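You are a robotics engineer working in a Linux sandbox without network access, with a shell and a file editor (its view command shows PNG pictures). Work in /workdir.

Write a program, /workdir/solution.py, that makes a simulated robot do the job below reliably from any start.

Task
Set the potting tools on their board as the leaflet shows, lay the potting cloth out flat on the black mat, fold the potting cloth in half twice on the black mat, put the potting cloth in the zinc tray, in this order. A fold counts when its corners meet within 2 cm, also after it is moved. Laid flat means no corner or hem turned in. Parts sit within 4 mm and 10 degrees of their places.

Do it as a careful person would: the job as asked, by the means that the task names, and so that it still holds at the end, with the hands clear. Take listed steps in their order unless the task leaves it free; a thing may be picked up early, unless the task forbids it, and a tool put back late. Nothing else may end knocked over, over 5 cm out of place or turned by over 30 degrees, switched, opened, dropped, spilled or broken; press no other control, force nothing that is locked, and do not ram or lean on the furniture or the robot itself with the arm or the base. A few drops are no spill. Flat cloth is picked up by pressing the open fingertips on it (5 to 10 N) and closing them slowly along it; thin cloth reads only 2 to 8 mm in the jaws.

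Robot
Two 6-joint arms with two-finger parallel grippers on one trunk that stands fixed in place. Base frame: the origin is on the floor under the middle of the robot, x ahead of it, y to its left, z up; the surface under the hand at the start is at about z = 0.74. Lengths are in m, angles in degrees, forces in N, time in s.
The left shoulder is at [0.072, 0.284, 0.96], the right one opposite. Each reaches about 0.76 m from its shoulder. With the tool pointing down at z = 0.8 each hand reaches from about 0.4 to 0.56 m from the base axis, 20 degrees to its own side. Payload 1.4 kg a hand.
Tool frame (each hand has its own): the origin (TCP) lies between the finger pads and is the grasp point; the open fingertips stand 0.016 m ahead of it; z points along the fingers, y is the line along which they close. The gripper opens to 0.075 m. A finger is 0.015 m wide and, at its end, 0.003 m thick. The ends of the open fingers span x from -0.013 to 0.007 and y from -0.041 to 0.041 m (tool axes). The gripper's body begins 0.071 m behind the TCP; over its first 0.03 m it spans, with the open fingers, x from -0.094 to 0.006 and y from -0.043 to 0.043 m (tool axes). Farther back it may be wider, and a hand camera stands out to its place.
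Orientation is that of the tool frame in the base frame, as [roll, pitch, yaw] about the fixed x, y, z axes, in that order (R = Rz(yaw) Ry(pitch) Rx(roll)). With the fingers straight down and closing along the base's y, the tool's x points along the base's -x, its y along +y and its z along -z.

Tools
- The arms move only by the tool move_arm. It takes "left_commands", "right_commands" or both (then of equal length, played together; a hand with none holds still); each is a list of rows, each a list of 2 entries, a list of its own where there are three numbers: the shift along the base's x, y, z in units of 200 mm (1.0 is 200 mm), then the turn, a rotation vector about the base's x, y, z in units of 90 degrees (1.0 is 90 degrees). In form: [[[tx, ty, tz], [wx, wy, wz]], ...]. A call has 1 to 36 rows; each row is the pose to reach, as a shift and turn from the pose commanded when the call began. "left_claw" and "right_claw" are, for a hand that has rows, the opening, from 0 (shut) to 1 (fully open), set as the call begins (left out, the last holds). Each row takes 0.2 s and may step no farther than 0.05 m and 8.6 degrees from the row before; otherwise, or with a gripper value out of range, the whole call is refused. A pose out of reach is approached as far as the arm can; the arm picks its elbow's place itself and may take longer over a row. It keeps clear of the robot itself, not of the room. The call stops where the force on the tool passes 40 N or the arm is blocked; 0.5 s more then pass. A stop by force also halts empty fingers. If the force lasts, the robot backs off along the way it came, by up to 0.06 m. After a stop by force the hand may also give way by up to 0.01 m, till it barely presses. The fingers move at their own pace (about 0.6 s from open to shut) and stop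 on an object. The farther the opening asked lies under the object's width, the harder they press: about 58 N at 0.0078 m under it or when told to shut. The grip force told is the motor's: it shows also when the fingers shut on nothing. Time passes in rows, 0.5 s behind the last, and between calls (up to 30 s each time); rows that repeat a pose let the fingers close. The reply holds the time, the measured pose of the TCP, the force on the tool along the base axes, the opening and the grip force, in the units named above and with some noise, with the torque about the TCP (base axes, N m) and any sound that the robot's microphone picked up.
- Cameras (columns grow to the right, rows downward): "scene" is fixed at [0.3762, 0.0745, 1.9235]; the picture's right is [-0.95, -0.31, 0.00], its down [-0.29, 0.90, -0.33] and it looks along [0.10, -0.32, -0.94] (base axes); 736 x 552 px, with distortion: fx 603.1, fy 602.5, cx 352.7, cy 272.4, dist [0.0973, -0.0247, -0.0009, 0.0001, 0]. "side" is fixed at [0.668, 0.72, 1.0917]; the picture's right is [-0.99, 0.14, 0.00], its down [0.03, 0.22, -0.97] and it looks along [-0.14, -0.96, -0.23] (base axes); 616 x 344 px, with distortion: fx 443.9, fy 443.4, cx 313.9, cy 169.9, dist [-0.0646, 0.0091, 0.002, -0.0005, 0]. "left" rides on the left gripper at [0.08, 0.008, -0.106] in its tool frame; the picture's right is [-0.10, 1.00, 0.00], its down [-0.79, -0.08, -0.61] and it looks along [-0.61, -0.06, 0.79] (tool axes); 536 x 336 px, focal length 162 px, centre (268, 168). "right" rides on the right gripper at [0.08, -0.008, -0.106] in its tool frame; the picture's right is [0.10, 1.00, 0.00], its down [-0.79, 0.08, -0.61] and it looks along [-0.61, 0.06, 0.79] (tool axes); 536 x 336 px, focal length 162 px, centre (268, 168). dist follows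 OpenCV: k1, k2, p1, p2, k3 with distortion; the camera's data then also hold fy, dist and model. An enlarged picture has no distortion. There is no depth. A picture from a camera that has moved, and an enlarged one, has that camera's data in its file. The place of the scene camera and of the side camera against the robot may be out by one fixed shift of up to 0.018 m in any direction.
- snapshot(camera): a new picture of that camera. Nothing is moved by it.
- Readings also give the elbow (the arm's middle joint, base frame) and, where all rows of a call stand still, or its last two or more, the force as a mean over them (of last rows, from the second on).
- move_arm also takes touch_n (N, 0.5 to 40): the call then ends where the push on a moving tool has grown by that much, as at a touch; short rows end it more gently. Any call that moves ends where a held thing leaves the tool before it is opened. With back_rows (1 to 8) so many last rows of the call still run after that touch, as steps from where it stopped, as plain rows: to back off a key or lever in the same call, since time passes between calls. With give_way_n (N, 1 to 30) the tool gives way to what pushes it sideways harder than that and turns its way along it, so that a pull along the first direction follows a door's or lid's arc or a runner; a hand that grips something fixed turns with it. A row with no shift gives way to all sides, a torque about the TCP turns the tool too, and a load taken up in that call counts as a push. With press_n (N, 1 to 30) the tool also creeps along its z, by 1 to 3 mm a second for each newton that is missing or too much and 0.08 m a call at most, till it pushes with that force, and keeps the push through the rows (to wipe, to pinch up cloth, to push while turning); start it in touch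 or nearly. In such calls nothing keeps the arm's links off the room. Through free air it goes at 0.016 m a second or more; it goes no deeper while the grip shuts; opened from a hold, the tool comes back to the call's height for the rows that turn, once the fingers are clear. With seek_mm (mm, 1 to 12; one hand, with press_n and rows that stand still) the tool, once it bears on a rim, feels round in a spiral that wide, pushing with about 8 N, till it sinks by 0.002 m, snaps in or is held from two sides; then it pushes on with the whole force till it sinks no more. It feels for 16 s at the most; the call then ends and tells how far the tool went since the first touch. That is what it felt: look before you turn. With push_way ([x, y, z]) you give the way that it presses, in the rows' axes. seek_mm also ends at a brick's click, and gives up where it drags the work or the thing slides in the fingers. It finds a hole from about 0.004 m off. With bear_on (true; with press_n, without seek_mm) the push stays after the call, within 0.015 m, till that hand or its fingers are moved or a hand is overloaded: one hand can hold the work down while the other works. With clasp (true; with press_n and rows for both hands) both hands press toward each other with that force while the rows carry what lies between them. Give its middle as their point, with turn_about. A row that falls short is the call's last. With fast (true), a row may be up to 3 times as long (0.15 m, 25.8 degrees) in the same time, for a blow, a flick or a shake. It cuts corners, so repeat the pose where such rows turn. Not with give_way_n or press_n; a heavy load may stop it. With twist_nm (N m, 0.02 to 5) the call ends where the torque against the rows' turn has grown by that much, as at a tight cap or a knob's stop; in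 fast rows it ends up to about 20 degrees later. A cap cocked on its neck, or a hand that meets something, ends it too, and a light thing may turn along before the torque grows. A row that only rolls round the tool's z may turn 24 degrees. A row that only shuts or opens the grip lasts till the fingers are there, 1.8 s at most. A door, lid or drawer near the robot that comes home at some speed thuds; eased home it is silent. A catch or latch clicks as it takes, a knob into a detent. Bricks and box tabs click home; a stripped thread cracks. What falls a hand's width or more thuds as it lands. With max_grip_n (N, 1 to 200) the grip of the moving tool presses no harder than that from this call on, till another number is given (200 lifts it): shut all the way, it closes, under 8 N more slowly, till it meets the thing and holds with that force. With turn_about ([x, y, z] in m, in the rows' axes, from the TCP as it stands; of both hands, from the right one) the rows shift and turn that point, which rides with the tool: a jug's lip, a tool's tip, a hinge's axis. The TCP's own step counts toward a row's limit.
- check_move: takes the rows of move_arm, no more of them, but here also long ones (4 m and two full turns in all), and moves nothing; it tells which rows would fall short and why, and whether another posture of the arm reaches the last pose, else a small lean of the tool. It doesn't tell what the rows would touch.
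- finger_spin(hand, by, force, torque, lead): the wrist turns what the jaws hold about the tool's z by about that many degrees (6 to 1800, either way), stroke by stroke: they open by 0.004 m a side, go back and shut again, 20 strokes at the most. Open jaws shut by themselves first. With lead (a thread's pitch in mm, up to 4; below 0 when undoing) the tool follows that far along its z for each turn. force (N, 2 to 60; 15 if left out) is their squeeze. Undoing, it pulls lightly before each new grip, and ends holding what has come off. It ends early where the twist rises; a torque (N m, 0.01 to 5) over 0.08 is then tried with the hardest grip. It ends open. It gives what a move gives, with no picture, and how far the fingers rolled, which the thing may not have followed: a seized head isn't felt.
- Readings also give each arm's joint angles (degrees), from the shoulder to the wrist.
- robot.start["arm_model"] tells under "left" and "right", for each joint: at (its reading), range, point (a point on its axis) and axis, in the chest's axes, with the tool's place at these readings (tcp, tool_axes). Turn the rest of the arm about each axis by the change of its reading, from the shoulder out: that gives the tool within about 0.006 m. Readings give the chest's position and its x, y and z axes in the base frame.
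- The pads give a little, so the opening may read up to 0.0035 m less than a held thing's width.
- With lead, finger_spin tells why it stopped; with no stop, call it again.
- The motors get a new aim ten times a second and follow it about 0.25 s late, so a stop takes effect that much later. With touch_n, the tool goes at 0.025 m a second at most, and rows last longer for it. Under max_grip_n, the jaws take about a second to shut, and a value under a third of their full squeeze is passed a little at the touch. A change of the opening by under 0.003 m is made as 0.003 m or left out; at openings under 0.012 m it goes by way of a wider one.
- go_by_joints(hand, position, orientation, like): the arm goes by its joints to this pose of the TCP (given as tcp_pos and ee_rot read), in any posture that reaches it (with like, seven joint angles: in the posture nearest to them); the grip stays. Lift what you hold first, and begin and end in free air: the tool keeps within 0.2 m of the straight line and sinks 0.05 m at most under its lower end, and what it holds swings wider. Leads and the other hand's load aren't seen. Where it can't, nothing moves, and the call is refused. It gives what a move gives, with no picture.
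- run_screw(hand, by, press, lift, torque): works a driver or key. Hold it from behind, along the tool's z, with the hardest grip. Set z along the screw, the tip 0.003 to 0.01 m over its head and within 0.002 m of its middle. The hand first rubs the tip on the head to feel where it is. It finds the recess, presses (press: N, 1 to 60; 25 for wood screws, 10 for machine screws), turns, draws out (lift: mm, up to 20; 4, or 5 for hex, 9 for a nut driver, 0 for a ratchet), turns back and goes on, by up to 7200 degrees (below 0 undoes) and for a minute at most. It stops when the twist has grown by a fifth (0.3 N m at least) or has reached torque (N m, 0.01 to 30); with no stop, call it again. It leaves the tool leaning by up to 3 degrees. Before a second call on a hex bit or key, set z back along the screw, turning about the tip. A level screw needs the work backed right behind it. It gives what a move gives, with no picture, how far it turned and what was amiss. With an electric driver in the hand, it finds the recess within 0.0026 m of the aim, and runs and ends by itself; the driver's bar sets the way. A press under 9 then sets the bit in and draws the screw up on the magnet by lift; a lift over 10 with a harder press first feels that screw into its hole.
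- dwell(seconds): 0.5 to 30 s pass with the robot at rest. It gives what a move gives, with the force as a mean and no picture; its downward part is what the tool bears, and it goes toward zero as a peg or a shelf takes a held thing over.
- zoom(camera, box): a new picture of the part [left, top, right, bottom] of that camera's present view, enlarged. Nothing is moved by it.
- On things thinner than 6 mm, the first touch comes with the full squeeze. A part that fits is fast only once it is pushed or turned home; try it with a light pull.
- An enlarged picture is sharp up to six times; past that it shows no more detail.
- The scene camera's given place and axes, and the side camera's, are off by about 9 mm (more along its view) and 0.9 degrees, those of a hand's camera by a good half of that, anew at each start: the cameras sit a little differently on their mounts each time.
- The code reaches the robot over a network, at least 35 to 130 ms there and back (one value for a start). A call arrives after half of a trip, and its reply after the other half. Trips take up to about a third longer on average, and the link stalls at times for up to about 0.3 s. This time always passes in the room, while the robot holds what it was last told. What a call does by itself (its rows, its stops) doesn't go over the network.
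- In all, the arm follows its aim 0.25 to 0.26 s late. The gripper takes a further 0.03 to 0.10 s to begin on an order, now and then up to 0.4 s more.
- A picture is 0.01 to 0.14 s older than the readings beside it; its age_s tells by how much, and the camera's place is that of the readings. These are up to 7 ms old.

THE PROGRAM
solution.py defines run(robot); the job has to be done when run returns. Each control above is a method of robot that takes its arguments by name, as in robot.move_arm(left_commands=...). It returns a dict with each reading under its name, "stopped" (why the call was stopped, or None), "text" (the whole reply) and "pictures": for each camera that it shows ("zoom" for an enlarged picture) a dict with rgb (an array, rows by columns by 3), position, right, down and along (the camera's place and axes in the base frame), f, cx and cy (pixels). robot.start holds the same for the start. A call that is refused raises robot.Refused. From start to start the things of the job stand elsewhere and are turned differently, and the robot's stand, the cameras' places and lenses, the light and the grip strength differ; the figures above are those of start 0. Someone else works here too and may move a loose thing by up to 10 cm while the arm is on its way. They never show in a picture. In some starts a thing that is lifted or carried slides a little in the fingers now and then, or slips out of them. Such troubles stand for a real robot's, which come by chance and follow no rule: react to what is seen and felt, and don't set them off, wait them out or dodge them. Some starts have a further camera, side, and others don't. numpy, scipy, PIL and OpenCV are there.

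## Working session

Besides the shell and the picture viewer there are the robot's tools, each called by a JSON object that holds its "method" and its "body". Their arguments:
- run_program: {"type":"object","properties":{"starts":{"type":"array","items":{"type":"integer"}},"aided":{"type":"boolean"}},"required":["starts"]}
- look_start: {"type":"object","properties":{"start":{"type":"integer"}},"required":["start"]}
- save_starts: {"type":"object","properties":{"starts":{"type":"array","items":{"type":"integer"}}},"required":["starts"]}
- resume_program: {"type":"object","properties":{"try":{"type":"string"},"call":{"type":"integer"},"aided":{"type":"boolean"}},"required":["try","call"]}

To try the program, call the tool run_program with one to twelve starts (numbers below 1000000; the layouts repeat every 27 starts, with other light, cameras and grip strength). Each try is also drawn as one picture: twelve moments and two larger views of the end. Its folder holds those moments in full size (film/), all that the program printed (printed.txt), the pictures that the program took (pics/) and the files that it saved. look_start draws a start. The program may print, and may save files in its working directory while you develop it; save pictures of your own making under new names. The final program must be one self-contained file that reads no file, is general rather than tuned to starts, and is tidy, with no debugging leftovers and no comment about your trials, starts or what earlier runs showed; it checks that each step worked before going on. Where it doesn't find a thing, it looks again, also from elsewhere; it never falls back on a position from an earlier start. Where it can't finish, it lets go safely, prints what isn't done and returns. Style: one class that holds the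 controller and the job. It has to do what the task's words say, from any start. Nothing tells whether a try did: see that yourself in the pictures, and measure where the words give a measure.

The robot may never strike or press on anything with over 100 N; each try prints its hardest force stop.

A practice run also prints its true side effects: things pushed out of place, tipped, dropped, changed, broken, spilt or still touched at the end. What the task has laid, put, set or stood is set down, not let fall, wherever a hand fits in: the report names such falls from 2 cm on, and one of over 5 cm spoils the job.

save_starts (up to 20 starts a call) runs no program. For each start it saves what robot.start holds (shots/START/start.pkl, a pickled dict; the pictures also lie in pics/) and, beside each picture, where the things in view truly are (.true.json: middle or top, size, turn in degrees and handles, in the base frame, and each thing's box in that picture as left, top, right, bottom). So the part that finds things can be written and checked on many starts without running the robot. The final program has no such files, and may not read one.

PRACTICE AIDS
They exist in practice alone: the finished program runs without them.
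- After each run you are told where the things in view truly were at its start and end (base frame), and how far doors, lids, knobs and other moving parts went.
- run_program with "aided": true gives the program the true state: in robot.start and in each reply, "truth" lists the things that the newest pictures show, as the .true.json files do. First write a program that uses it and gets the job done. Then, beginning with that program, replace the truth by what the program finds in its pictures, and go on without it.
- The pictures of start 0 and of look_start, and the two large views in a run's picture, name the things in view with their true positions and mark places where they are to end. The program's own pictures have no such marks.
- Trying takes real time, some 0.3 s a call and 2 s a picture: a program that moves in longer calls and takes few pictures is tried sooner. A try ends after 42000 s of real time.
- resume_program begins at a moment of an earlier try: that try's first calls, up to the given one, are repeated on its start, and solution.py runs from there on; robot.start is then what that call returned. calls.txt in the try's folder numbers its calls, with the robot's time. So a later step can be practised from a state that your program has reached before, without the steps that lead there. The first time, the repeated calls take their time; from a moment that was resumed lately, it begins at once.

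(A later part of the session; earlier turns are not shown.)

```bash
cd /workdir && grep -v "^  File\|^    " runs/078_start59/dev.txt | tail -32 | cut -c1-220; python -c "
from PIL import Image
a=[Image.open('runs/078_start59/pics/'+n) for n in ('109_zoom.png','110_scene.png')]
m=Image.new('RGB',(sum(x.width for x in a),max(x.height for x in a)));x=0
for i in a: m.paste(i,(x,0));x+=i.width
m.save('tmp/m.png');print(m.size)
"; cat runs/078_start59/pics/109_zoom.json | head -c 600; sed -n 82,90p runs/078_start59/calls.txt
```

```text
survey 0.85
calib 2.4
   board share 0.98 [0. 0.]
   tray moved [-2.5  0. ]
   seek squeeze bottle 0.76 True err [9 9 0] -1 tilt 0
   seek air blower 0.81 True err [8 7 0] -1 tilt 0
   seek twine spool 0.97 True err [11 11  1] -1 tilt 0
   seek powder tub 0.79 True err [10 10  0] -1 tilt 0
   seek purple dibber 0.76 True err [ 9 14 -1] 0 tilt 0
   seek blue brush 0.77 True err [ 6 10 -1] 1 tilt 0
   seek yellow rake 0.75 True err [ 9 13 -1] 1 tilt 0
   seek red spade 0.77 True err [ 7 11 -1] 1 tilt 0
   seek white fork 0.65 True err [ 9 13 -1] -3 tilt 0
   shove left [20. 35.  0.] cost 0.3 lean 23 share 0.98 284
   haul left [25. 46.  0.] miss 2.7 [-0.3 -0.3  0.3 -0.2  2.8 -0.8] [-0.1, -3.5, -1.8]
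   board share 0.98 [23.5 40.6]
   board share 0.98 [-0. -0.]
   tray moved [-2.5  0. ]
MOVE air blower right relay cost 3.3 lean 33 h 0.824 to [ 0.27 -0.21] t 112
   look right 0.93 0.80 [ 1.5 -0.9  1.4] err [10  6  1] -1 tilt 0
   grip right 0.0424 [[-1.1, -0.1, 0.3], [0.1, -0.0, 0.3]]
   in hand 0.69 0.57 [[1.1, 0.3, -0.2], [-0.0, -3.0, -0.0]] err [7 6 1] -1 tilt 0
   down [[-1.2, -0.1, -2.0], [0.1, 0.2, 0.2]] [-0.9, -1.8, 7.7]
MOVE air blower left seat cost 0.6 lean -14 h 0.827 to [0.47 0.57] t 144
CRASH ine 2107, in bring_item
numpy.exceptions.AxisError: axis 1 is out of bounds for array of dimension 1

UNDONE None
END ['[ 182.8 -789.4   -8.8] -89 tilt 0', '[ 484.4 -851.8   -3.8] 165 tilt 0', '[ 542.5 -819.6   -4.8] 165 tilt 0', '[ 555.4 -800.7   -4.3] 165 tilt 0', '[ 559.5 -577.7   -9.8] -105 tilt 0', '[ 611.4 -551.8   -9.8] -105 
real {'go_by_joints': 1, 'move_arm': 83, 'snapshot': 14, 'zoom': 5} cpu 10
(1272, 552)
{"position": [0.2237, -0.2255, 0.9752], "right": [-0.6252, 0.7803, -0.0149], "down": [0.7087, 0.5756, 0.408], "along": [0.3269, 0.2445, -0.9129], "f": 482.0, "cx": 281.4, "cy": 261.7, "age_s": 0.049}82 144.1 s move_arm
83 149.2 s move_arm
84 150.9 s move_arm
85 158.2 s move_arm
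86 159.9 s move_arm
87 160.0 s zoom
88 160.1 s snapshot
```

View /workdir/tmp/m.png

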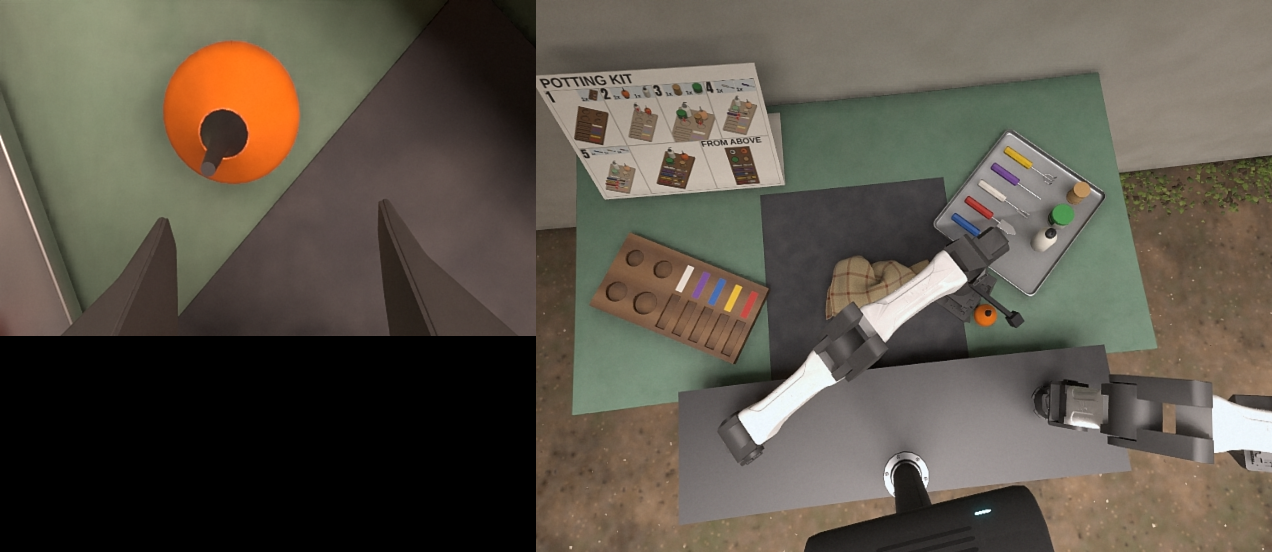

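```bash
cd /workdir && cat vl.py dev.py | head -60; cat src/b_vision.py | sed -n 1,150p; grep -n "Warning" -A1 runs/078_start59/printed.txt | head -20
```

```text
# montage of new-format v_ files: vv.py cols size files...
exec(open('dev.py').read())
import sys,pickle
from PIL import Image
def vload(f):
    d=pickle.load(open(f,'rb'));rgb=cv2.imdecode(d['rgb'],1);n=rgb.shape[0]
    unk=np.unpackbits(d['unk'])[:n*n].reshape(n,n)>0
    V=cloth_view(d['origin'],d['tones'].astype(np.float32),unk,d['origin']+n*PLAN_STEP/2)
    if V is None: V=NS(origin=d['origin'],share=0)
    V.rgb=rgb;V.d=d;V.tones=d['tones'].astype(np.float32);V.off=d['mat'][:2,3]-np.array(d['tmat']['top'][:2]) if d['tmat'] else np.zeros(2)
    V.C=np.array(d['truth']['own_corners']) if d['truth'] else None
    return V
def job(ck):
    d=pickle.load(open(ck,'rb'));j=PottingJob.__new__(PottingJob);vars(j).update(d);j.reading={}
    for h in HANDS:
        T=tool_pose(h,PARKED);j.reading.update({h+'_tcp_pos':T[:3,3].tolist(),h+'_ee_rot':Rotation.from_matrix(T[:3,:3]).as_euler('xyz',degrees=True).tolist(),h+'_finger_gap':.06})
    return j
def log(*a): print(*a)
import json,glob,sys,os,pickle
from PIL import Image
_src=''.join(open(f).read() for f in sorted(glob.glob('/workdir/src/[a-y]_*.py')));open('/workdir/tmp/_all.py','w').write(_src);exec(compile(_src,'/workdir/tmp/_all.py','exec'))
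from tr import *
from tools_m import montage
np.set_printoptions(precision=4,suppress=True,linewidth=160)
def load(png):
    d=json.load(open(png[:-4]+'.json')); d['rgb']=np.array(Image.open(png).convert('RGB')); return camera_of(d)
def save(name,im): Image.fromarray(np.asarray(im).astype(np.uint8)).save(name)
def ortho(cam,T,x0,x1,y0,y1,res):
    xs=np.arange(x0,x1,res)+res/2; ys=np.arange(y1,y0,-res)-res/2
    X,Y=np.meshgrid(xs,ys); return sample(cam.rgb,project(cam,apply(T,np.stack([X,Y,0*X],-1))))

def last(n=1):
    d=sorted(glob.glob('/workdir/runs/*'));k=sorted(set(os.path.basename(x)[:3] for x in d))[-n]
    return [x for x in d if os.path.basename(x).startswith(k)]
def cam_from(d,gain=None):
    c=NS(**d);develop(c,colour_gain(c.rgb) if gain is None else gain)
    return cover(c,d['covered']) if 'covered' in d else c
def dots(im,px,col=(0,255,255),r=0):
    for u in np.reshape(px,(-1,2)): cv2.circle(im,tuple(np.clip(np.round(u),-9999,9999).astype(int).tolist()),r,col,-1)
def draw_view(rgb,v,truth=None,text=True):
    im=np.ascontiguousarray(rgb[::-1]);H=im.shape[0]
    def px(p): q=(np.asarray(p)[:2]-v.origin)/PLAN_STEP;return int(q[0]),int(H-1-q[1])
    for c in v.corners:
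        col=(0,255,0) if c.own>.5 else (255,128,0) if c.own>.1 else (0,128,255)
        for s in c.sides: cv2.line(im,px(c.tip),px(c.tip+.03*s),col,1)
        if text: cv2.putText(im,'%.1f s%.2f %d%d a%d'%(c.own,c.stripes,*c.insets,np.degrees(c.angle)),px(c.tip+[-.05,.006]),0,.42,col if c.own>.1 else (120,220,255),1)
    if truth is not None:
        for k,p in enumerate(truth): cv2.circle(im,px(p),3,(255,0,255),-1)
    return im


# ---------------------------------------------------------------- colours and outlines

TABLE_GREEN = np.array([105.0, 128.0, 110.0])
# Ranges of log(red / green), log(blue / green) and log(green), with the softness of the first two.
COLOURS = {
    "table": ((-0.32, -0.09), (-0.30, -0.04), (3.6, 9.0), 0.06),
    "mat": ((-0.05, 0.13), (-0.06, 0.16), (3.3, 4.72), 0.05),
    "zinc": ((-0.04, 0.12), (-0.08, 0.12), (4.55, 9.0), 0.05),
    "white": ((-0.07, 0.14), (-0.15, 0.10), (5.05, 9.0), 0.05),
    "pale": ((-0.10, 0.18), (-0.22, 0.12), (4.6, 9.0), 0.06),
    "grey": ((-0.10, 0.18), (-0.22, 0.14), (3.7, 9.0), 0.06),
    "wood": ((0.17, 0.48), (-0.45, -0.09), (3.6, 5.15), 0.06),
    "red": ((0.65, 2.2), (-0.42, 0.20), (2.6, 5.1), 0.15),
    "orange": ((0.40, 1.3), (-2.2, -0.55), (3.0, 9.0), 0.15),
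    "yellow": ((-0.10, 0.36), (-2.5, -0.55), (3.6, 9.0), 0.12),
    "green": ((-2.0, -0.33), (-1.6, -0.28), (2.8, 9.0), 0.1),
    "blue": ((-1.4, -0.1), (0.2, 1.1), (3.2, 9.0), 0.12),
    "purple": ((0.22, 0.9), (0.42, 1.4), (3.0, 9.0), 0.15),
    "tan": ((0.11, 0.42), (-0.75, -0.24), (3.0, 9.0), 0.06),
    "black": ((-0.18, 0.25), (-0.25, 0.25), (0.0, 4.3), 0.1),
}


def colour_gain(rgb):
    """Per-channel gain that brings the table's green to its usual value, or None where too little table shows."""
    f = cv2.blur(rgb.astype(np.float32), (3, 3))
    red, green, blue = f.transpose(2, 0, 1)
    table = (green > 1.1 * red) & (green > 1.03 * blue) & (green > 50) & (blue > 0.72 * green) & (red > 0.65 * green)
    return TABLE_GREEN / np.median(f[table], 0) if table.mean() > 0.01 else None


def develop(cam, gain):
    """Adds the balanced picture and its logarithmic colour coordinates to a camera."""
    raw = cv2.GaussianBlur(cam.rgb.astype(np.float32), (0, 0), 0.6)
    burnt = np.clip((raw.max(2, keepdims=True) - 235) / 20, 0, 1) * (raw.min(2, keepdims=True) > 225)
    cam.image = (raw * (gain * (1 - burnt) + gain.mean() * burnt)).astype(np.float32)
    logs = np.log(cam.image + 8)
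    cam.tones = np.dstack([logs[..., 0] - logs[..., 1], logs[..., 2] - logs[..., 1], logs[..., 1]])
    cam.maps = {}
    return cam


def likeness(cam, colour):
    """How much each pixel has this colour (0 to 1); several colours may be joined by '+'."""
    if colour not in cam.maps:
        if "+" in colour:
            cam.maps[colour] = np.max([likeness(cam, c) for c in colour.split("+")], 0)
        else:
            *ranges, soft = COLOURS[colour]
            inside = [np.minimum(cam.tones[..., i] - low, high - cam.tones[..., i]) / s
                      for i, ((low, high), s) in enumerate(zip(ranges, (soft, soft, 0.25)))]
            cam.maps[colour] = np.clip(np.min(inside, 0) + 0.5, 0, 1).astype(np.float32)
    return cam.maps[colour]


def box_outline(middle, half, step, corner=0.0015):
    """Points on a level rectangle's sides with their outward normals."""
    points, normals = [], []
    for axis, sign in itertools.product((0, 1), (1, -1)):
        reach = half[1 - axis] - corner
        along = np.linspace(-reach, reach, max(2, int(2 * reach / step) + 1))
        p, n = np.zeros((len(along), 3)), np.zeros((len(along), 3))
        p[:, axis], p[:, 1 - axis], n[:, axis] = sign * half[axis], along, sign
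        points.append(p + [middle[0], middle[1], 0])
        normals.append(n)
    return np.concatenate(points), np.concatenate(normals)


def box_grid(middle, half, step, z=0.0):
    xs, ys = (np.linspace(m - h, m + h, max(1, round(2 * h / step) + 1)) if h else [m] for m, h in zip(middle, half))
    return lift_to(np.array(list(itertools.product(xs, ys))), z)


def edge(points, normals, inside, outside=None, tangents=None):
    """A stretch of outline in a thing's own frame, with the colours on its two sides."""
    tangents = np.cross(UP, normals) if tangents is None else tangents
    return NS(points=points, normals=normals, tangents=tangents, inside=inside, outside=outside)


def stands_out(inside, outside, inner, outer):
    """How well an outline shows, by its colour's likeness and by the picture's values on its two sides."""
    step = np.linalg.norm((inner - outer) / (inner + outer + 60), axis=-1)
    return inside * (1 - 0.4 * outside) * 1.2 * step / (step + 0.025)


def trace(cam, T, edges, reach, hidden=None):
    """Looks for each outline point within reach pixels across the outline; gives model points, pixels and normals."""
    found, tried = [], 0
    offsets = np.arange(-reach - 3, reach + 3.01, 0.5)
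    for e in edges:
        P = apply(T, e.points)
        u = project(cam, P)
        usable = in_view(cam, u, 3) & ((P - cam.T[:3, 3]) @ cam.T[:3, 2] > 0.02)
        if hidden is not None:
            usable &= sample(hidden, u[None])[0] == 0
        if not usable.any():
            continue
        P, u = P[usable], u[usable]
        tried += len(P)
        t = project(cam, P + 5e-4 * e.tangents[usable] @ T[:3, :3].T) - u
        m = np.stack([t[:, 1], -t[:, 0]], 1) / (np.linalg.norm(t, axis=1, keepdims=True) + 1e-9)
        m *= np.where(((project(cam, P + 5e-4 * e.normals[usable] @ T[:3, :3].T) - u) * m).sum(1) < 0, -1, 1)[:, None]
        line = u[:, None] + offsets[None, :, None] * m[:, None]

        def sides(colour):
            mean = ndimage.uniform_filter1d(sample(likeness(cam, colour), line), 4, axis=1)
            return mean[:, 2:-9], mean[:, 10:-1]

        profile = sample(cam.image, line)
        before, after = sides(e.inside)
        if e.outside:
            score = np.minimum(before - after, sides(e.outside)[1] * 1.3)
        else:
            score = stands_out(before, after, profile[:, 2:-9], profile[:, 9:-2])
        score = score * in_view(cam, line[:, 6:-5]) * (1 - 0.25 * np.abs(offsets[6:-5]) / (reach + 3))
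        slope = np.linalg.norm(profile[:, 2:] - profile[:, :-2], axis=2)
        rows = np.arange(len(P))[:, None]
        near = np.clip(score.argmax(1)[:, None] + 5 + np.arange(-4, 5), 1, slope.shape[1] - 2)
        peak = near[rows[:, 0], (slope[rows, near] * np.hanning(15)[3:-3]).argmax(1)]
        a, b, c = slope[rows, peak[:, None] + [-1, 0, 1]].T
        offset = offsets[peak + 1] + 0.5 * np.clip(0.5 * (a - c) / np.minimum(a - 2 * b + c, -1e-6), -1, 1)
        good = score.max(1) > 0.35
        found.append((e.points[usable][good], (u + offset[:, None] * m)[good], m[good]))
    if not found:
        return NS(points=np.zeros((0, 3)), pixels=np.zeros((0, 2)), normals=np.zeros((0, 2)), tried=0)
    points, pixels, normals = (np.concatenate(x) for x in zip(*found))
    return NS(points=points, pixels=pixels, normals=normals, tried=tried)


def fit_outlines(views, spread, reaches, start=None, tolerance=1.0):
    """Fits parameters with a normal prior of this spread; views(v) lists (camera, pose, edges, hidden) to be matched."""
    spread = np.asarray(spread, float)
    v = np.zeros(len(spread)) if start is None else np.asarray(start, float) / spread
    for reach in reaches:
        traces = [trace(cam, T, edges() if callable(edges) else edges, reach, hidden)
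                  for cam, T, edges, hidden in views(v * spread)]
        scale = max(reach / 4, 0.5 * tolerance)

        def misses(w):
            return np.concatenate([((project(cam, apply(T, t.points)) - t.pixels) * t.normals).sum(1)
                                   for (cam, T, _, _), t in zip(views(w * spread), traces)])

        for _ in range(4):
            miss = misses(v)
            J = np.stack([(misses(v + 1e-3 * d) - miss) / 1e-3 for d in np.eye(len(v))], 1)
            weight = 1 / (1 + (miss / scale) ** 2) / (3 * scale) ** 2
            information = (J.T * weight) @ J + np.eye(len(v))
            v = v - np.linalg.solve(information, (J.T * weight) @ miss + v)
1:
numpy/_core/fromnumeric.py:3860: RuntimeWarning: Mean of empty slice.
2-  return _methods._mean(a, axis=axis, dtype=dtype,
3:
numpy/_core/_methods.py:144: RuntimeWarning: invalid value encountered in scalar divide
4-  ret = ret.dtype.type(ret / rcount)
```

```bash
cd /workdir && grep -n "^def sample" -A14 src/*.py; grep -n "^def project" -A16 src/a_geom.py; grep -n "^def cover" -A10 src/*.py; cat > t109.py <<'E'
exec(open('dev.py').read())
import warnings
cam=load('runs/078_start59/pics/109_zoom.png');develop(cam,colour_gain(cam.rgb));cover(cam,np.zeros(cam.rgb.shape[:2],np.uint8))
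item=KIT[0];rng=np.random.default_rng(0);bad=0
np.seterr(all='raise',under='ignore')
for i in range(3000):
    P=flat_pose(.27+rng.normal()*.01,-.21+rng.normal()*.01,MAT_Z+item.rest,rng.uniform(0,6.3))
    try: silhouette(cam,P,item,.007)
    except FloatingPointError as e:
        bad+=1
        if bad<2:
            import traceback;traceback.print_exc()
print(bad)
E
python t109.py
```

```text
src/a_geom.py:203:def sample(image, pixels):
src/a_geom.py-204-    px = np.clip(pixels, -1e4, 1e4).astype(np.float32)
src/a_geom.py-205-    return cv2.remap(image, px[..., 0], px[..., 1], cv2.INTER_LINEAR, borderMode=cv2.BORDER_CONSTANT)
src/a_geom.py-206-
src/a_geom.py-207-
src/a_geom.py-208-def in_view(cam, pixels, margin=1):
src/a_geom.py-209-    h, w = cam.rgb.shape[:2]
src/a_geom.py-210-    return ((pixels[..., 0] >= margin) & (pixels[..., 0] <= w - 1 - margin)
src/a_geom.py-211-            & (pixels[..., 1] >= margin) & (pixels[..., 1] <= h - 1 - margin))
181:def project(cam, points):
182-    v = (np.asarray(points, float) - cam.T[:3, 3]) @ cam.T[:3, :3]
183-    n = v[..., :2] / np.maximum(v[..., 2:], 1e-4)
184-    if cam.dist.any():
185-        n = distortion(cam, n)
186-    return n * cam.f + cam.c
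187-
188-
189-def rays(cam, pixels):
190-    seen = (np.asarray(pixels, float) - cam.c) / cam.f
191-    n = seen
192-    if cam.dist.any():
193-        for _ in range(8):
194-            n = n + seen - distortion(cam, n)
195-    return lift_to(n, 1.0) @ cam.T[:3, :3].T
196-
197-
src/c_body.py:91:def cover(cam, mask):
src/c_body.py-92-    """Blanks every colour where the mask is set."""
src/c_body.py-93-    cam.covered = mask > 0
src/c_body.py-94-    cam.tones[cam.covered] = (5.0, 5.0, 0.0)
src/c_body.py-95-    cam.maps = {}
src/c_body.py-96-    return cam
src/c_body.py-97-
src/c_body.py-98-
src/c_body.py-99-STIFFNESS = np.array([80.0, 80.0, 80.0, 20.0, 10.0, 10.0])
src/c_body.py-100-
src/c_body.py-101-Traceback (most recent call last):
  File "/workdir/t109.py", line 3, in <module>
    cam=load('runs/078_start59/pics/109_zoom.png');develop(cam,colour_gain(cam.rgb));cover(cam,np.zeros(cam.rgb.shape[:2],np.uint8))
                                                   ~~~~~~~^^^^^^^^^^^^^^^^^^^^^^^^^^
  File "/workdir/tmp/_all.py", line 249, in develop
    cam.image = (raw * (gain * (1 - burnt) + gain.mean() * burnt)).astype(np.float32)
                        ~~~~~^~~~~~~~~~~~~
TypeError: unsupported operand type(s) for *: 'NoneType' and 'float'
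```

```bash
cd /workdir && ls shots | tr '\n' ' '; ls shots/0 shots/0/pics; cat tr.py | head -30
```

```text
0 1 10 11 12 13 14 15 16 17 18 19 2 20 21 22 23 24 25 26 27 28 29 3 30 31 32 33 34 35 36 37 38 39 4 5 6 7 8 9 shots/0:
pics
start.pkl

shots/0/pics:
000_left.json
000_left.png
000_left.true.json
000_right.json
000_right.png
000_right.true.json
000_scene.json
000_scene.png
000_scene.true.json
000_side.json
000_side.png
000_side.true.json
import json,pickle,glob,numpy as np
def truth(i):
    T={}
    for f in glob.glob(f'/workdir/shots/{i}/pics/*.true.json'):
        for t in json.load(open(f))['things']:
            if t['name'] not in T or 'scene' in f: T[t['name']]=t
    return T
def start(i): return pickle.load(open(f'/workdir/shots/{i}/start.pkl','rb'))
```

{"method": "save_starts", "body": {"starts": [59,40,41,42,43,44,45,46,47,48,49,50,51,52,53,54,55,56,57,58]}}

```text
shots/59: start.pkl, pics/000_scene.true.json, pics/000_right.true.json, pics/000_left.true.json, pics/000_side.true.json
shots/40: start.pkl, pics/000_scene.true.json, pics/000_right.true.json, pics/000_left.true.json, pics/000_side.true.json
shots/41: start.pkl, pics/000_scene.true.json, pics/000_right.true.json, pics/000_left.true.json, pics/000_side.true.json
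shots/42: start.pkl, pics/000_scene.true.json, pics/000_right.true.json, pics/000_left.true.json, pics/000_side.true.json
shots/43: start.pkl, pics/000_scene.true.json, pics/000_right.true.json, pics/000_left.true.json, pics/000_side.true.json
shots/44: start.pkl, pics/000_scene.true.json, pics/000_right.true.json, pics/000_left.true.json, pics/000_side.true.json
shots/45: start.pkl, pics/000_scene.true.json, pics/000_right.true.json, pics/000_left.true.json, pics/000_side.true.json
shots/46: start.pkl, pics/000_scene.true.json, pics/000_right.true.json, pics/000_left.true.json, pics/000_side.true.json
shots/47: start.pkl, pics/000_scene.true.json, pics/000_right.true.json, pics/000_left.true.json, pics/000_side.true.json
shots/48: start.pkl, pics/000_scene.true.json, pics/000_right.true.json, pics/000_left.true.json, pics/000_side.true.json
shots/49: start.pkl, pics/000_scene.true.json, pics/000_right.true.json, pics/000_left.true.json, pics/000_side.true.json
shots/50: start.pkl, pics/000_scene.true.json, pics/000_right.true.json, pics/000_left.true.json, pics/000_side.true.json
shots/51: start.pkl, pics/000_scene.true.json, pics/000_right.true.json, pics/000_left.true.json, pics/000_side.true.json
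shots/52: start.pkl, pics/000_scene.true.json, pics/000_right.true.json, pics/000_left.true.json, pics/000_side.true.json
shots/53: start.pkl, pics/000_scene.true.json, pics/000_right.true.json, pics/000_left.true.json, pics/000_side.true.json
shots/54: start.pkl, pics/000_scene.true.json, pics/000_right.true.json, pics/000_left.true.json, pics/000_side.true.json
shots/55: start.pkl, pics/000_scene.true.json, pics/000_right.true.json, pics/000_left.true.json, pics/000_side.true.json
shots/56: start.pkl, pics/000_scene.true.json, pics/000_right.true.json, pics/000_left.true.json, pics/000_side.true.json
shots/57: start.pkl, pics/000_scene.true.json, pics/000_right.true.json, pics/000_left.true.json, pics/000_side.true.json
shots/58: start.pkl, pics/000_scene.true.json, pics/000_right.true.json, pics/000_left.true.json, pics/000_side.true.json
```

```bash
cd /workdir && cat > t110.py <<'E'
exec(open('dev.py').read())
def gain2(rgb):
    f = cv2.blur(rgb.astype(np.float32), (3, 3))+1
    red, green, blue = f.transpose(2, 0, 1)
    k=green*green/(red*blue)
    table=(k>1.22)&(k<1.9)&(green>50)&(np.abs(np.log(red/blue))<.4)
    return np.median(f[table],0) if table.mean()>.01 else None,table.mean()
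rows=[]
for i in sorted(map(int,os.listdir('shots'))):
    for n in ('scene','left','right'):
        rgb=np.array(Image.open(f'shots/{i}/pics/000_{n}.png').convert('RGB'))
        g=colour_gain(rgb);m,s=gain2(rgb)
        if m is not None: rows.append((i,n,m[0]/m[1],m[2]/m[1],m[1],s,None if g is None else np.abs(np.log(g*m/TABLE_GREEN)-np.log(g*m/TABLE_GREEN)[1]).max()))
for n in ('scene','left','right'):
    a=np.array([r[2:6] for r in rows if r[1]==n]);print(n,len(a),a.min(0),a.max(0),a.mean(0),a.std(0),'k',(1/a[:,0]/a[:,1]).min(),(1/a[:,0]/a[:,1]).max())
for r in rows:
    if r[6] is None or r[6]>.012: print(r[:2],np.round(r[2:6],2),r[6])
E
python t110.py
```

```text
scene 60 [  0.7874   0.7919 101.3333   0.0798] [  0.9018   0.939  166.7778   0.2913] [  0.838    0.8528 126.2278   0.1954] [ 0.0303  0.0347 14.0028  0.0367] k 1.3002636360192372 1.5646567279544117
left 60 [ 0.7863  0.7686 83.3333  0.0715] [  0.9448   0.9322 178.       0.252 ] [  0.8387   0.8512 135.2241   0.1822] [ 0.0267  0.0292 18.2399  0.0447] k 1.3182592304874108 1.4885155753768973
right 60 [ 0.7625  0.7981 88.7778  0.0555] [  0.8995   0.9323 176.7778   0.2039] [  0.8355   0.8598 135.7944   0.1296] [ 0.0292  0.0313 18.5087  0.039 ] k 1.322896259142096 1.4770883399510755
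(30, 'right') [  0.82   0.9  158.44   0.2 ] 0.014444622983625005
(44, 'right') [  0.82   0.89 152.     0.11] 0.02472168068148369
(47, 'left') [  0.92   0.77 116.22   0.22] 0.021761461060795625
(59, 'left') [  0.94   0.79 142.89   0.18] None
```

```bash
cd /workdir && python - <<'E'
from ed import *
sub('src/b_vision.py','''    f = cv2.blur(rgb.astype(np.float32), (3, 3))
    red, green, blue = f.transpose(2, 0, 1)
    table = (green > 1.1 * red) & (green > 1.03 * blue) & (green > 50) & (blue > 0.72 * green) & (red > 0.65 * green)
''','''    f = np.maximum(cv2.blur(rgb.astype(np.float32), (3, 3)), 1)
    red, green, blue = f.transpose(2, 0, 1)
    table = (np.abs(green ** 2 / (red * blue) - 1.55) < 0.33) & (np.abs(np.log(red / blue)) < 0.4) & (green > 50)
''')
E
cat exp/ilib.py; ls runs/078_start54 | head -50; grep -n "squeeze" -A12 runs/078_start54/dev.txt | sed -n 1,110p | cut -c1-200
```

```text
NAMES={'air blower':'air blower','squeeze bottle':'squeeze bottle','twine spool':'twine spool','powder tub':'sealed powder tub','white fork':'white mini fork','purple dibber':'purple mini dibber','blue brush':'blue mini brush','yellow rake':'yellow mini rake','red spade':'red mini spade'}
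def true_item(it,t):
    x=t[NAMES[it.name]];T=flat_pose(*x['centre'],math.radians(x['yaw']))
    return shifted(T,[0,0,it.rest-x['size'][2]/2]) if it.upright else flat_pose(*x['centre'][:2],x['foot_top_z'][0]+.009,math.radians(x['yaw']))@pose(p=[.039-x['size'][0]/2,0,0])
def dev_miss(j,it,P):
    t=getattr(j.robot,'truth',{})
    if P is None or NAMES[it.name] not in t: return ''
    T=true_item(it,t);return 'err %s %.0f tilt %s'%(np.round((P-T)[:3,3]*1e3).astype(int),math.degrees(wrap(heading(P[:,0])-heading(T[:,0]))),t[NAMES[it.name]].get('tilt'))
def dev_seat(j,it):
    t=getattr(j.robot,'truth',{})
    if 'tool board' not in t or NAMES[it.name] not in t: return ''
    b=t['tool board'];M=inverse(flat_pose(*b['centre'][:2],BOARD_Z,math.radians(b['yaw']))@it.seat)@true_item(it,t)
    return 'TRUE %s %.0f tilt %s'%(np.round(M[:3,3]*1e3,1),math.degrees(heading(M[:,0])),t[NAMES[it.name]].get('tilt'))
def dev_move(m): return '%s %s cost %.1f lean %.0f h %.3f to %s'%(m.hand,'seat' if m.final else 'relay',m.cost,math.degrees(math.asin(-m.grasp[2,0])),max(T[2,3] for T in m.way),m.target[:2,3].round(2))
PICS=[]
def dev_pic(j,kind,cam,it,P):
    if not getattr(j,'keep',0): return
    d=slim(cam);d['rgb']=cv2.imencode('.png',cam.rgb)[1];d['covered']=np.packbits(cam.covered)
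    pickle.dump(dict(kind=kind,cam=d,item=it.name,P=P,truth=dict(j.robot.truth),board=j.board,poses=dict(j.poses),gains=j.gains,tools={h:j.where(h) for h in HANDS}),open('p_%03d_%s.pkl'%(len(PICS),kind),'wb'));PICS.append(kind)
def dev_area(j,cam,it,places,best):
    if it.name in j.handled and best: k=getattr(j,'keep',0);j.keep=1;dev_pic(j,'area',cam,it,best.pose);j.keep=k
calls.txt
ck_691.pkl
dev.txt
film
film.png
p_000_area.pkl
p_001_area.pkl
p_002_area.pkl
p_003_area.pkl
p_004_area.pkl
p_005_area.pkl
p_006_area.pkl
p_007_area.pkl
pics
printed.txt
solution.py
v_000_round.pkl
v_001_round.pkl
v_002_round.pkl
v_003_round.pkl
v_004_round.pkl
v_005_round.pkl
v_006_smooth.pkl
v_007_smooth.pkl
v_008_smooth.pkl
v_009_smooth.pkl
v_010_smooth.pkl
v_011_smooth.pkl
v_012_smooth.pkl
v_013_smooth.pkl
v_014_smooth.pkl
v_015_round.pkl
v_016_round.pkl
v_017_smooth.pkl
v_018_smooth.pkl
v_019_smooth.pkl
v_020_smooth.pkl
v_021_smooth.pkl
v_022_smooth.pkl
v_023_smooth.pkl
v_024_round.pkl
v_025_round.pkl
v_026_smooth.pkl
v_027_smooth.pkl
v_028_smooth.pkl
v_029_smooth.pkl
v_030_smooth.pkl
v_031_smooth.pkl
v_032_smooth.pkl
v_033_smooth.pkl
4:   seek squeeze bottle 0.63 True err [ 2 -3  1] -1 tilt 0
5-   seek air blower 0.90 True err [ 2 -4  0] -1 tilt 0
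6-   seek twine spool 1.00 True err [ 2 -1  0] -1 tilt 0
7-   seek powder tub 0.75 True err [ 2 -2  1] -1 tilt 0
8-   seek purple dibber 0.74 True err [ 2 -2  0] -0 tilt 0
9-   seek blue brush 0.81 True err [ 1 -4  0] -0 tilt 0
10-   seek yellow rake 0.79 True err [ 2 -1  0] -0 tilt 0
11-   seek red spade 0.82 True err [ 1 -3  0] -0 tilt 0
12-   seek white fork 0.83 True err [ 2 -2  0] -0 tilt 0
13-   seat 0.55 183 [ 0.1  0.1 -0.1 -1.2  4.4 -3.5] sd [2.9 1.9 0.6]
14-   pull left [-130.   80.    0.] cost 0.3 lean 44
15-   rim 0.0192 [-0.3 -3.5  3.9]
16-   haul left [-130.   80.    0.] miss 8.4 [ 2.3  0.2  0.1  4.9 -9.9  0.9] [5.6, 5.8, -2.0]
--
30:MOVE squeeze bottle right relay cost 3.7 lean 12 h 0.840 to [ 0.41 -0.01] t 158
31-   look right 0.70 0.57 [-0.4  0.4  3.9] err [ 1 -3  4] 2 tilt 0
32-   grip right 0.0407 [[-0.6, -0.7, -0.8], [-0.1, -0.2, 0.2]]
33-   in hand 0.80 0.79 [[-1.1, 0.3, 3.2], [-0.5, -0.8, -0.0]] err [ 3 -1  5] 3 tilt 1
34-   down [[1.0, -0.0, 2.8], [-0.1, -0.2, -0.3]] [1.5, 1.8, 8.0]
35:MOVE squeeze bottle left seat cost 0.8 lean 24 h 0.840 to [0.61 0.21] t 187
36-   look left 0.68 0.42 [6.  5.7 1.1] err [ 4 -1  2] 3 tilt 4
37-   grip left 0.0414 [[-1.2, 1.3, -2.4], [0.1, -0.1, 0.1]]
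38-   [stop] 132 stopped in row 4 (left hand): the held thing left the tool; the comman
39-   LOST 0.0278
40:===== squeeze bottle False TRUE [-121.8 -334.2  -48.8] 58 tilt 90
41-   board share 0.99 [ 0. -0.]
42-   tray moved [0. 0.]
43:   stay squeeze bottle 0.19 [-11.  -9.  -0.] 0 err [35 30 41] -36 tilt 90
44:   seek squeeze bottle 0.78 False err [ 2 -1  1] -118 tilt 90
45-   seek air blower 0.98 True err [ 3 -2 -1] 1 tilt 0
46-MOVE air blower left seat cost 1.9 lean 42 h 0.851 to [0.69 0.18] t 218
47-   look left 0.87 0.80 [-0.6 -1.5  4.2] err [ 2 -3  3] 1 tilt 0
48-   grip left 0.0418 [[-2.8, -0.2, -0.2], [0.1, -0.4, -0.0]]
49-   in hand 0.71 0.53 [[-1.4, -0.3, -0.0], [0.0, -1.9, 0.0]] err [ 0 -1 -2] -0 tilt 1
50-   seat 0.94 283 [ 0.5  0.  -0.1 -1.8  1.  -4. ] sd [1.1 0.6 0.5]
51-   down [[0.7, 1.1, 0.3], [-0.2, -0.0, 0.2]] [-3.7, 0.1, 3.6]
52-   seat 0.92 354 [ 0.5  0.1  0.2 -1.4  5.2 -4. ] sd [1.2 0.7 0.6]
53-   sits 0.85 0.76 [[1.8, -0.9, 1.3], [0.0, -0.1, 0.0]] TRUE [ 1.6 -1.2 -0.8] -0 tilt 0
54-===== air blower True TRUE [ 1.6 -1.2 -0.8] -0 tilt 0
55-   board share 0.99 [-0.  0.]
56-   tray moved [0. 0.]
57:   seek squeeze bottle 0.80 False err [2 0 1] 152 tilt 89
58:MOVE squeeze bottle right relay cost 3.9 lean -56 h 0.841 to [ 0.41 -0.13] t 261
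59-   look right 0.68 0.68 [-2.  -0.7  4. ] err [ 0 -1  5] 88 tilt 89
60-   grip right 0.0414 [[4.3, 5.8, 0.4], [-0.5, -0.2, 1.2]]
61-   in hand 0.43 0.35 [[-0.4, 0.1, -2.6], [-0.0, 1.8, -0.0]] err [ 2 -2  4] -169 tilt 13
62-   down [[2.8, -0.1, 2.8], [0.5, -1.6, 0.8]] [-0.5, -0.9, 3.0]
63:MOVE squeeze bottle left seat cost 1.1 lean 24 h 0.867 to [0.61 0.21] t 296
64-   look left 0.32 0.30 [ 6.6  3.4 -0.4] err [ 16 -19   3] -171 tilt 0
65-   look left 0.76 0.82 [-6.5 21.7  0.4] err [ 3 -1  3] -171 tilt 0
66-   look left 0.72 0.75 [ 0.3 -0.3 -0.1] err [ 3 -1  3] -171 tilt 0
67-   grip left 0.0411 [[0.1, -0.2, -0.3], [-0.0, -0.1, 0.1]]
68-   in hand 0.88 0.84 [[-2.8, 0.0, -2.2], [0.0, 0.8, -0.0]] err [ 0  0 -2] -171 tilt 1
69-   seat 0.92 311 [ 0.6  0.2 -0.2 -2.9  2.1 -3.9] sd [2.  0.8 1. ]
70-   down [[0.5, -1.7, 0.3], [-0.0, -0.4, -0.0]] [1.0, 0.5, 6.8]
71-   seat 0.92 339 [ 0.7 -0.  -0.4 -1.8  1.5 -3.3] sd [2.1 0.8 1.2]
72-   sits 0.76 0.68 [[1.3, 0.3, 1.3], [0.3, -1.3, 0.0]] TRUE [ 0.  -0.2 -0.8] 171 tilt 0
73:===== squeeze bottle True TRUE [ 0.  -0.2 -0.8] 171 tilt 0
74-   board share 0.99 [-0. -0.]
75-   tray moved [-2.5  2.5]
76-MOVE twine spool right relay cost 5.4 lean 12 h 0.842 to [ 0.38 -0.1 ] t 343
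77-   look right 0.10 0.08 [ 1.1  1.2 -0. ] err [30 13  0] -1 tilt 0
78-   look right 0.82 0.61 [-28.  -17.2   1.6] err [ 1 -6  2] -1 tilt 0
79-   look right 0.93 0.78 [-0.9  1.5  2.9] err [ 0 -4  5] -1 tilt 0
80-   grip right 0.0352 [[0.5, -1.7, 1.4], [-0.1, 0.3, 0.5]]
81-   in hand 1.01 0.94 [[-1.2, 0.4, 1.8], [-0.1, 0.2, -0.0]] err [2 0 1] -1 tilt 2
82-   down [[-5.8, -6.4, 1.2], [-0.6, 0.5, -0.1]] [-1.0, 0.0, 7.3]
83-MOVE twine spool left seat cost 3.0 lean 42 h 0.814 to [0.66 0.12] t 375
84-   look left 0.95 0.93 [-6.1 -6.   3.7] err [ 3 -2  4] -1 tilt 0
85-   grip left 0.0352 [[1.3, 1.6, 0.8], [-0.4, -0.1, 0.3]]
```

```bash
cd /workdir && cat > t111.py <<'E'
exec(open('dev.py').read());exec(open('exp/ilib.py').read())
def pload(f):
    d=pickle.load(open(f,'rb'));c=dict(d['cam']);c['rgb']=cv2.imdecode(c['rgb'],1);h,w=c['rgb'].shape[:2]
    c['covered']=np.unpackbits(c['covered'])[:h*w].reshape(h,w)
    hand=min(HANDS,key=lambda h:norm(d['tools'][h][:3,3]-c['T'][:3,3])) if c['T'][2,3]<1.5 else 'scene'
    return d,cam_from(c,d['gains'][hand])
if __name__=='__main__':
  rng=np.random.default_rng(0);ims=[]
  for f in sorted(glob.glob('runs/*/p_*_look.pkl')+glob.glob('runs/*/p_*_sits.pkl')+glob.glob('runs/*/p_*_area.pkl')):
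    d=pickle.load(open(f,'rb'))
    if d['item']!='squeeze bottle' or not stands(d['P']) or 'tools' not in d or 'squeeze bottle' not in d['truth']: continue
    d,cam=pload(f);T=true_item(KIT[1],d['truth'])
    if norm((T-d['P'])[:2,3])>.03: continue
    errs=[]
    for a in (0,math.pi,1.,-2.,.25,3.):
        P=flat_pose(*d['P'][:3,3],heading(T[:,0])+a);errs.append(round(math.degrees(wrap(heading(spout_turned(cam,P)[:,0])-heading(T[:,0])))))
    print(f[5:],errs)
    if max(map(abs,errs))>8:
        im=cam.rgb.copy();P=flat_pose(*d['P'][:3,3],heading(T[:,0]));dots(im,project(cam,apply(P,SPOUT-BOTTLE_GRIP*UP)),r=1);ims.append(cv2.resize(im,(400,260)))
  if ims: save('tmp/m.png',np.vstack([np.hstack((ims+[ims[0]*0]*4)[i:i+4]) for i in range(0,min(len(ims),20),4)]))
E
python t111.py > tmp/o.txt; wc -l tmp/o.txt; cat tmp/o.txt | awk '{printf "%s  ", $0; if (NR%2==0) print ""}' | head -70
```

```text
55 tmp/o.txt
031_start1/p_021_look.pkl [0, 0, 0, 2, 2, -2]  031_start1/p_023_look.pkl [0, -180, -123, -115, 14, 172]  
031_start1/p_029_sits.pkl [0, 0, 0, -1, -1, -2]  031_start16/p_007_look.pkl [0, -3, -6, -7, -7, -8]  
031_start16/p_009_look.pkl [0, -180, 57, -115, 14, -8]  031_start16/p_013_sits.pkl [0, 0, -3, 68, -4, -5]  
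031_start9/p_007_look.pkl [0, 0, 0, 2, 2, -2]  031_start9/p_009_look.pkl [0, 0, -3, -4, -4, -8]  
031_start9/p_013_sits.pkl [0, 0, -3, -4, -4, -5]  033_start1/p_007_look.pkl [0, 0, 0, 2, 2, -2]  
033_start1/p_009_look.pkl [0, 0, 6, 8, 14, -5]  033_start1/p_013_sits.pkl [0, 0, -3, -4, -4, -5]  
033_start12/p_007_look.pkl [0, -180, 57, -115, 14, 172]  033_start12/p_009_look.pkl [0, 0, 57, -7, -7, -8]  
033_start12/p_013_sits.pkl [0, 0, 57, 65, 14, -5]  033_start14/p_007_look.pkl [0, 0, -3, -4, -4, -5]  
033_start14/p_009_look.pkl [0, -180, 57, -115, 14, 172]  033_start14/p_013_sits.pkl [0, -3, -6, -7, -7, -8]  
033_start15/p_009_look.pkl [0, 0, 3, 2, 2, 1]  033_start15/p_011_look.pkl [0, 0, 3, 2, 2, 1]  
033_start15/p_015_sits.pkl [0, 0, 0, -1, -1, -2]  033_start3/p_005_look.pkl [0, 0, -168, -169, -166, -2]  
033_start3/p_009_sits.pkl [0, 0, 0, -1, -166, -2]  033_start4/p_007_look.pkl [-3, -3, -9, -7, -7, -8]  
033_start4/p_009_look.pkl [0, 0, 3, 5, 11, 4]  033_start4/p_015_sits.pkl [0, 0, 3, 2, 11, 4]  
033_start7/p_007_look.pkl [0, -159, -159, -160, -163, -161]  033_start7/p_009_look.pkl [0, 0, 57, -115, 14, 172]  
033_start7/p_013_sits.pkl [0, 0, 57, 65, 14, -8]  033_start9/p_007_look.pkl [0, 0, 153, 152, 152, 154]  
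033_start9/p_009_look.pkl [-3, -3, -9, -10, -10, -8]  033_start9/p_015_sits.pkl [-3, -3, -9, -10, 11, -8]  
044_start27/p_008_look.pkl [0, 0, 3, 2, 2, 1]  044_start27/p_010_look.pkl [0, 0, -3, -1, -1, -5]  
044_start27/p_014_sits.pkl [0, 0, -3, -4, -4, -5]  044_start30/p_007_look.pkl [0, 0, 0, -1, -1, -8]  
044_start30/p_012_look.pkl [3, 3, 6, 8, 11, 7]  044_start30/p_016_sits.pkl [3, 6, 9, 8, 11, 7]  
044_start32/p_003_look.pkl [0, 0, 0, -1, -1, -5]  044_start32/p_005_look.pkl [0, 0, -111, -112, -112, -110]  
044_start32/p_006_look.pkl [0, 0, -105, -109, 11, -107]  044_start32/p_010_sits.pkl [-102, -102, -102, -103, -103, -101]  
044_start37/p_006_look.pkl [0, 0, 54, 5, 11, -5]  044_start37/p_088_look.pkl [0, -180, 57, -115, 14, 172]  
044_start37/p_089_look.pkl [0, 0, 3, 2, 5, 1]  044_start37/p_090_look.pkl [0, 0, 3, 2, 5, 4]  
044_start37/p_094_sits.pkl [0, 0, 0, 2, 2, -2]  045_start25/p_168_area.pkl [0, 0, 0, -1, -1, 1]  
045_start25/p_170_area.pkl [0, 0, 0, -1, 2, 1]  045_start25/p_173_area.pkl [0, 0, 0, -1, -1, 1]  
045_start25/p_176_area.pkl [0, 0, 0, -1, 2, 1]  045_start25/p_179_area.pkl [0, 0, 0, -1, 2, 1]  
045_start25/p_181_area.pkl [0, 0, 0, -1, 2, 1]  045_start25/p_183_area.pkl [0, 0, 0, -1, 2, 1]  
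045_start31/p_000_area.pkl [0, 3, 3, 2, 5, 4]  
```

```bash
cd /workdir && grep -n "MOVE red" -A14 runs/078_start54/dev.txt | cut -c1-200 | head -50; grep -h "=====" runs/0[4-7]*/dev.txt | grep True | sed 's/[][]/ /g' | awk '{n=$2" "$3; x=$6;y=$7; c[n]++; sx[n]+=x; sxx[n]+=x*x; sy[n]+=y; syy[n]+=y*y; r=sqrt(x*x+y*y); if(r>3.3) print; if(r>m[n])m[n]=r} END{for(n in c) printf "%s n=%d x %.1f±%.1f y %.1f±%.1f max %.1f\n",n,c[n],sx[n]/c[n],sqrt(sxx[n]/c[n]-(sx[n]/c[n])^2),sy[n]/c[n],sqrt(syy[n]/c[n]-(sy[n]/c[n])^2),m[n]}'
```

```text
202:MOVE red spade right relay cost 4.1 lean 16 h 0.802 to [ 0.41 -0.13] t 902
203-   look right 0.80 0.65 [-7.4 -6.8  3.6] err [ -6 -10   4] -1 tilt 0
204-   floor -0.7 of 12.0 [0.8, -0.8, 7.6]
205-   grip right 0.0174 [[-3.6, 2.7, 0.7], [0.2, -0.5, 0.3]]
206-   in hand 0.76 0.63 [[-3.0, 0.4, -3.2], [-0.0, -0.1, 0.0]] err [0 1 4] 0 tilt 6
207-   down [[2.3, 0.8, 0.1], [0.9, -1.1, -0.0]] [-1.0, -0.7, 1.6]
208:MOVE red spade right seat cost 1.3 lean 8 h 0.802 to [ 0.5  -0.05] t 944
209-   look right 0.93 0.86 [ 5.3 -0.3  0.6] err [ 1 -1  1] 0 tilt 0
210-   floor 3.4 of 12.0 [-2.2, -0.7, 5.5]
211-   grip right 0.017 [[1.4, -0.2, -0.2], [-0.1, -0.1, -0.1]]
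212-   in hand 0.96 0.88 [[-0.1, 0.3, -1.0], [-0.0, 2.3, 0.2]] err [2 0 2] 0 tilt 1
213-   seat 0.95 80 [ 0.   0.1  0.1 -0.9  1.8  0.1] sd [2.6 1.  1.3]
214-   down [[-7.2, -1.9, 1.4], [-0.4, 0.7, 0.5]] [-0.4, 0.4, 3.7]
215-   seat 0.84 76 [ 0.2 -0.1 -0.1  0.2  2.1  1.3] sd [2.4 1.1 1.7]
216-   sits 0.79 0.56 [[-3.0, -1.3, 0.3], [-0.1, 0.5, 0.5]] TRUE [-5.  -1.9 -2.8] 1 tilt 3
217-===== red spade True TRUE [-5.  -1.9 -2.8] 1 tilt 3
218-   board share 0.96 [ 0. -0.]
219-   stay red spade 0.75 [-5. -0. -0.] 1 err [ 3 -3  3] 0 tilt 3
220-ITEMS ['[ 1.6 -1.2 -0.8] -0 tilt 0', '[ 0.  -0.2 -0.8] 171 tilt 0', '[ 0.7  1.6 -0.8] 2 tilt 0', '[ 1.2  0.1 -0.3] -0 tilt 0', '[ 0.2  0.1 -0.8] 1 tilt 0', '[ 1.2  0.4 -0.8] -0 tilt 0', '[ 0.2 -1.
221-CHECKPOINT items call 691 clock 988.7
222-real {'go_by_joints': 1, 'move_arm': 726, 'snapshot': 29, 'zoom': 52, 'dwell': 1} cpu 37
===== blue brush True TRUE   1.9 -2.7 -0.8  -0 tilt 0
===== squeeze bottle True TRUE   2.7  2.1 -0.8  3 tilt 0
===== powder tub True TRUE   2.9  1.6 -0.3  1 tilt 0
===== yellow rake True TRUE   0.1 -3.4  0.2  0 tilt 2
===== purple dibber True TRUE   1.3 -3.7  0.2  0 tilt 0
===== yellow rake True TRUE   2.7 -2.5 -0.8  1 tilt 0
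===== red spade True TRUE   3.7 -0.1 -0.8  0 tilt 0
===== purple dibber True TRUE   2.  -3.3 -4.8  0 tilt 135
===== red spade True TRUE  -0.  -3.7  0.2  -0 tilt 6
===== red spade True TRUE  -5.  -1.9 -2.8  1 tilt 3
===== red spade True TRUE   3.8 -3.1 -0.8  0 tilt 0
powder tub n=15 x 0.7±1.0 y 0.7±0.7 max 3.3
yellow rake n=14 x 1.0±1.1 y -0.6±1.5 max 3.7
blue brush n=15 x 0.3±0.9 y -0.8±1.3 max 3.3
squeeze bottle n=23 x 1.1±0.9 y 0.6±1.2 max 3.4
red spade n=15 x 0.8±1.9 y -0.7±1.5 max 5.3
purple dibber n=15 x 1.0±1.2 y -1.1±1.4 max 3.9
twine spool n=14 x 0.9±0.8 y 0.5±1.0 max 2.8
air blower n=14 x 1.3±0.8 y -0.2±1.1 max 2.7
white fork n=15 x 1.1±0.9 y 0.1±1.3 max 3.3
```

```bash
cd /workdir && grep -h " sits " runs/0[4-7]*/dev.txt | sed 's/[][,]/ /g' | awk '{print $2,$4,$5,$11,$12}' > tmp/o.txt; python - <<'E'
import numpy as np
a=np.array([list(map(float,l.split())) for l in open('/workdir/tmp/o.txt') if len(l.split())==5]);a=a[(a[:,0]>.36)&(np.abs(a[:,3:]).max(1)<9)]
d=a[:,1:3]-a[:,3:5];print(len(a),d.mean(0),d.std(0));print(np.corrcoef(a[:,1],a[:,3])[0,1],np.corrcoef(a[:,2],a[:,4])[0,1])
for r in a:
    if max(np.hypot(*r[1:3]),np.hypot(*r[3:5]))>3.2: print(r)
E
```

```text
140 [-0.21142857 -0.02142857] [0.88067228 0.73141602]
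0.6910700815736035 0.8505791133865288
[0.65 4.   0.7  2.1  0.5 ]
[ 0.84  1.5  -2.8   1.9  -2.7 ]
[ 0.92  2.   -2.6   1.9  -2.4 ]
[0.72 1.3  1.1  2.7  2.1 ]
[0.71 2.4  1.5  2.9  1.6 ]
[ 0.97 -0.3  -2.8   0.1  -3.4 ]
[ 0.9  0.1 -2.4  1.3 -3.7]
[ 0.83  0.6  -1.4   2.7  -2.5 ]
[ 0.82  1.3   0.7   3.7  -0.1 ]
[0.92 0.7  1.4  2.8  1.7 ]
[ 0.79  2.1  -2.5   2.   -3.3 ]
[ 0.79  0.2  -2.8  -0.6  -3.2 ]
[ 0.97  1.5  -3.2  -0.   -3.7 ]
[ 0.79 -3.   -1.3  -5.   -1.9 ]
[ 0.78  3.7  -1.1   2.2  -0.9 ]
[ 0.93  0.7  -2.5   3.8  -3.1 ]
```

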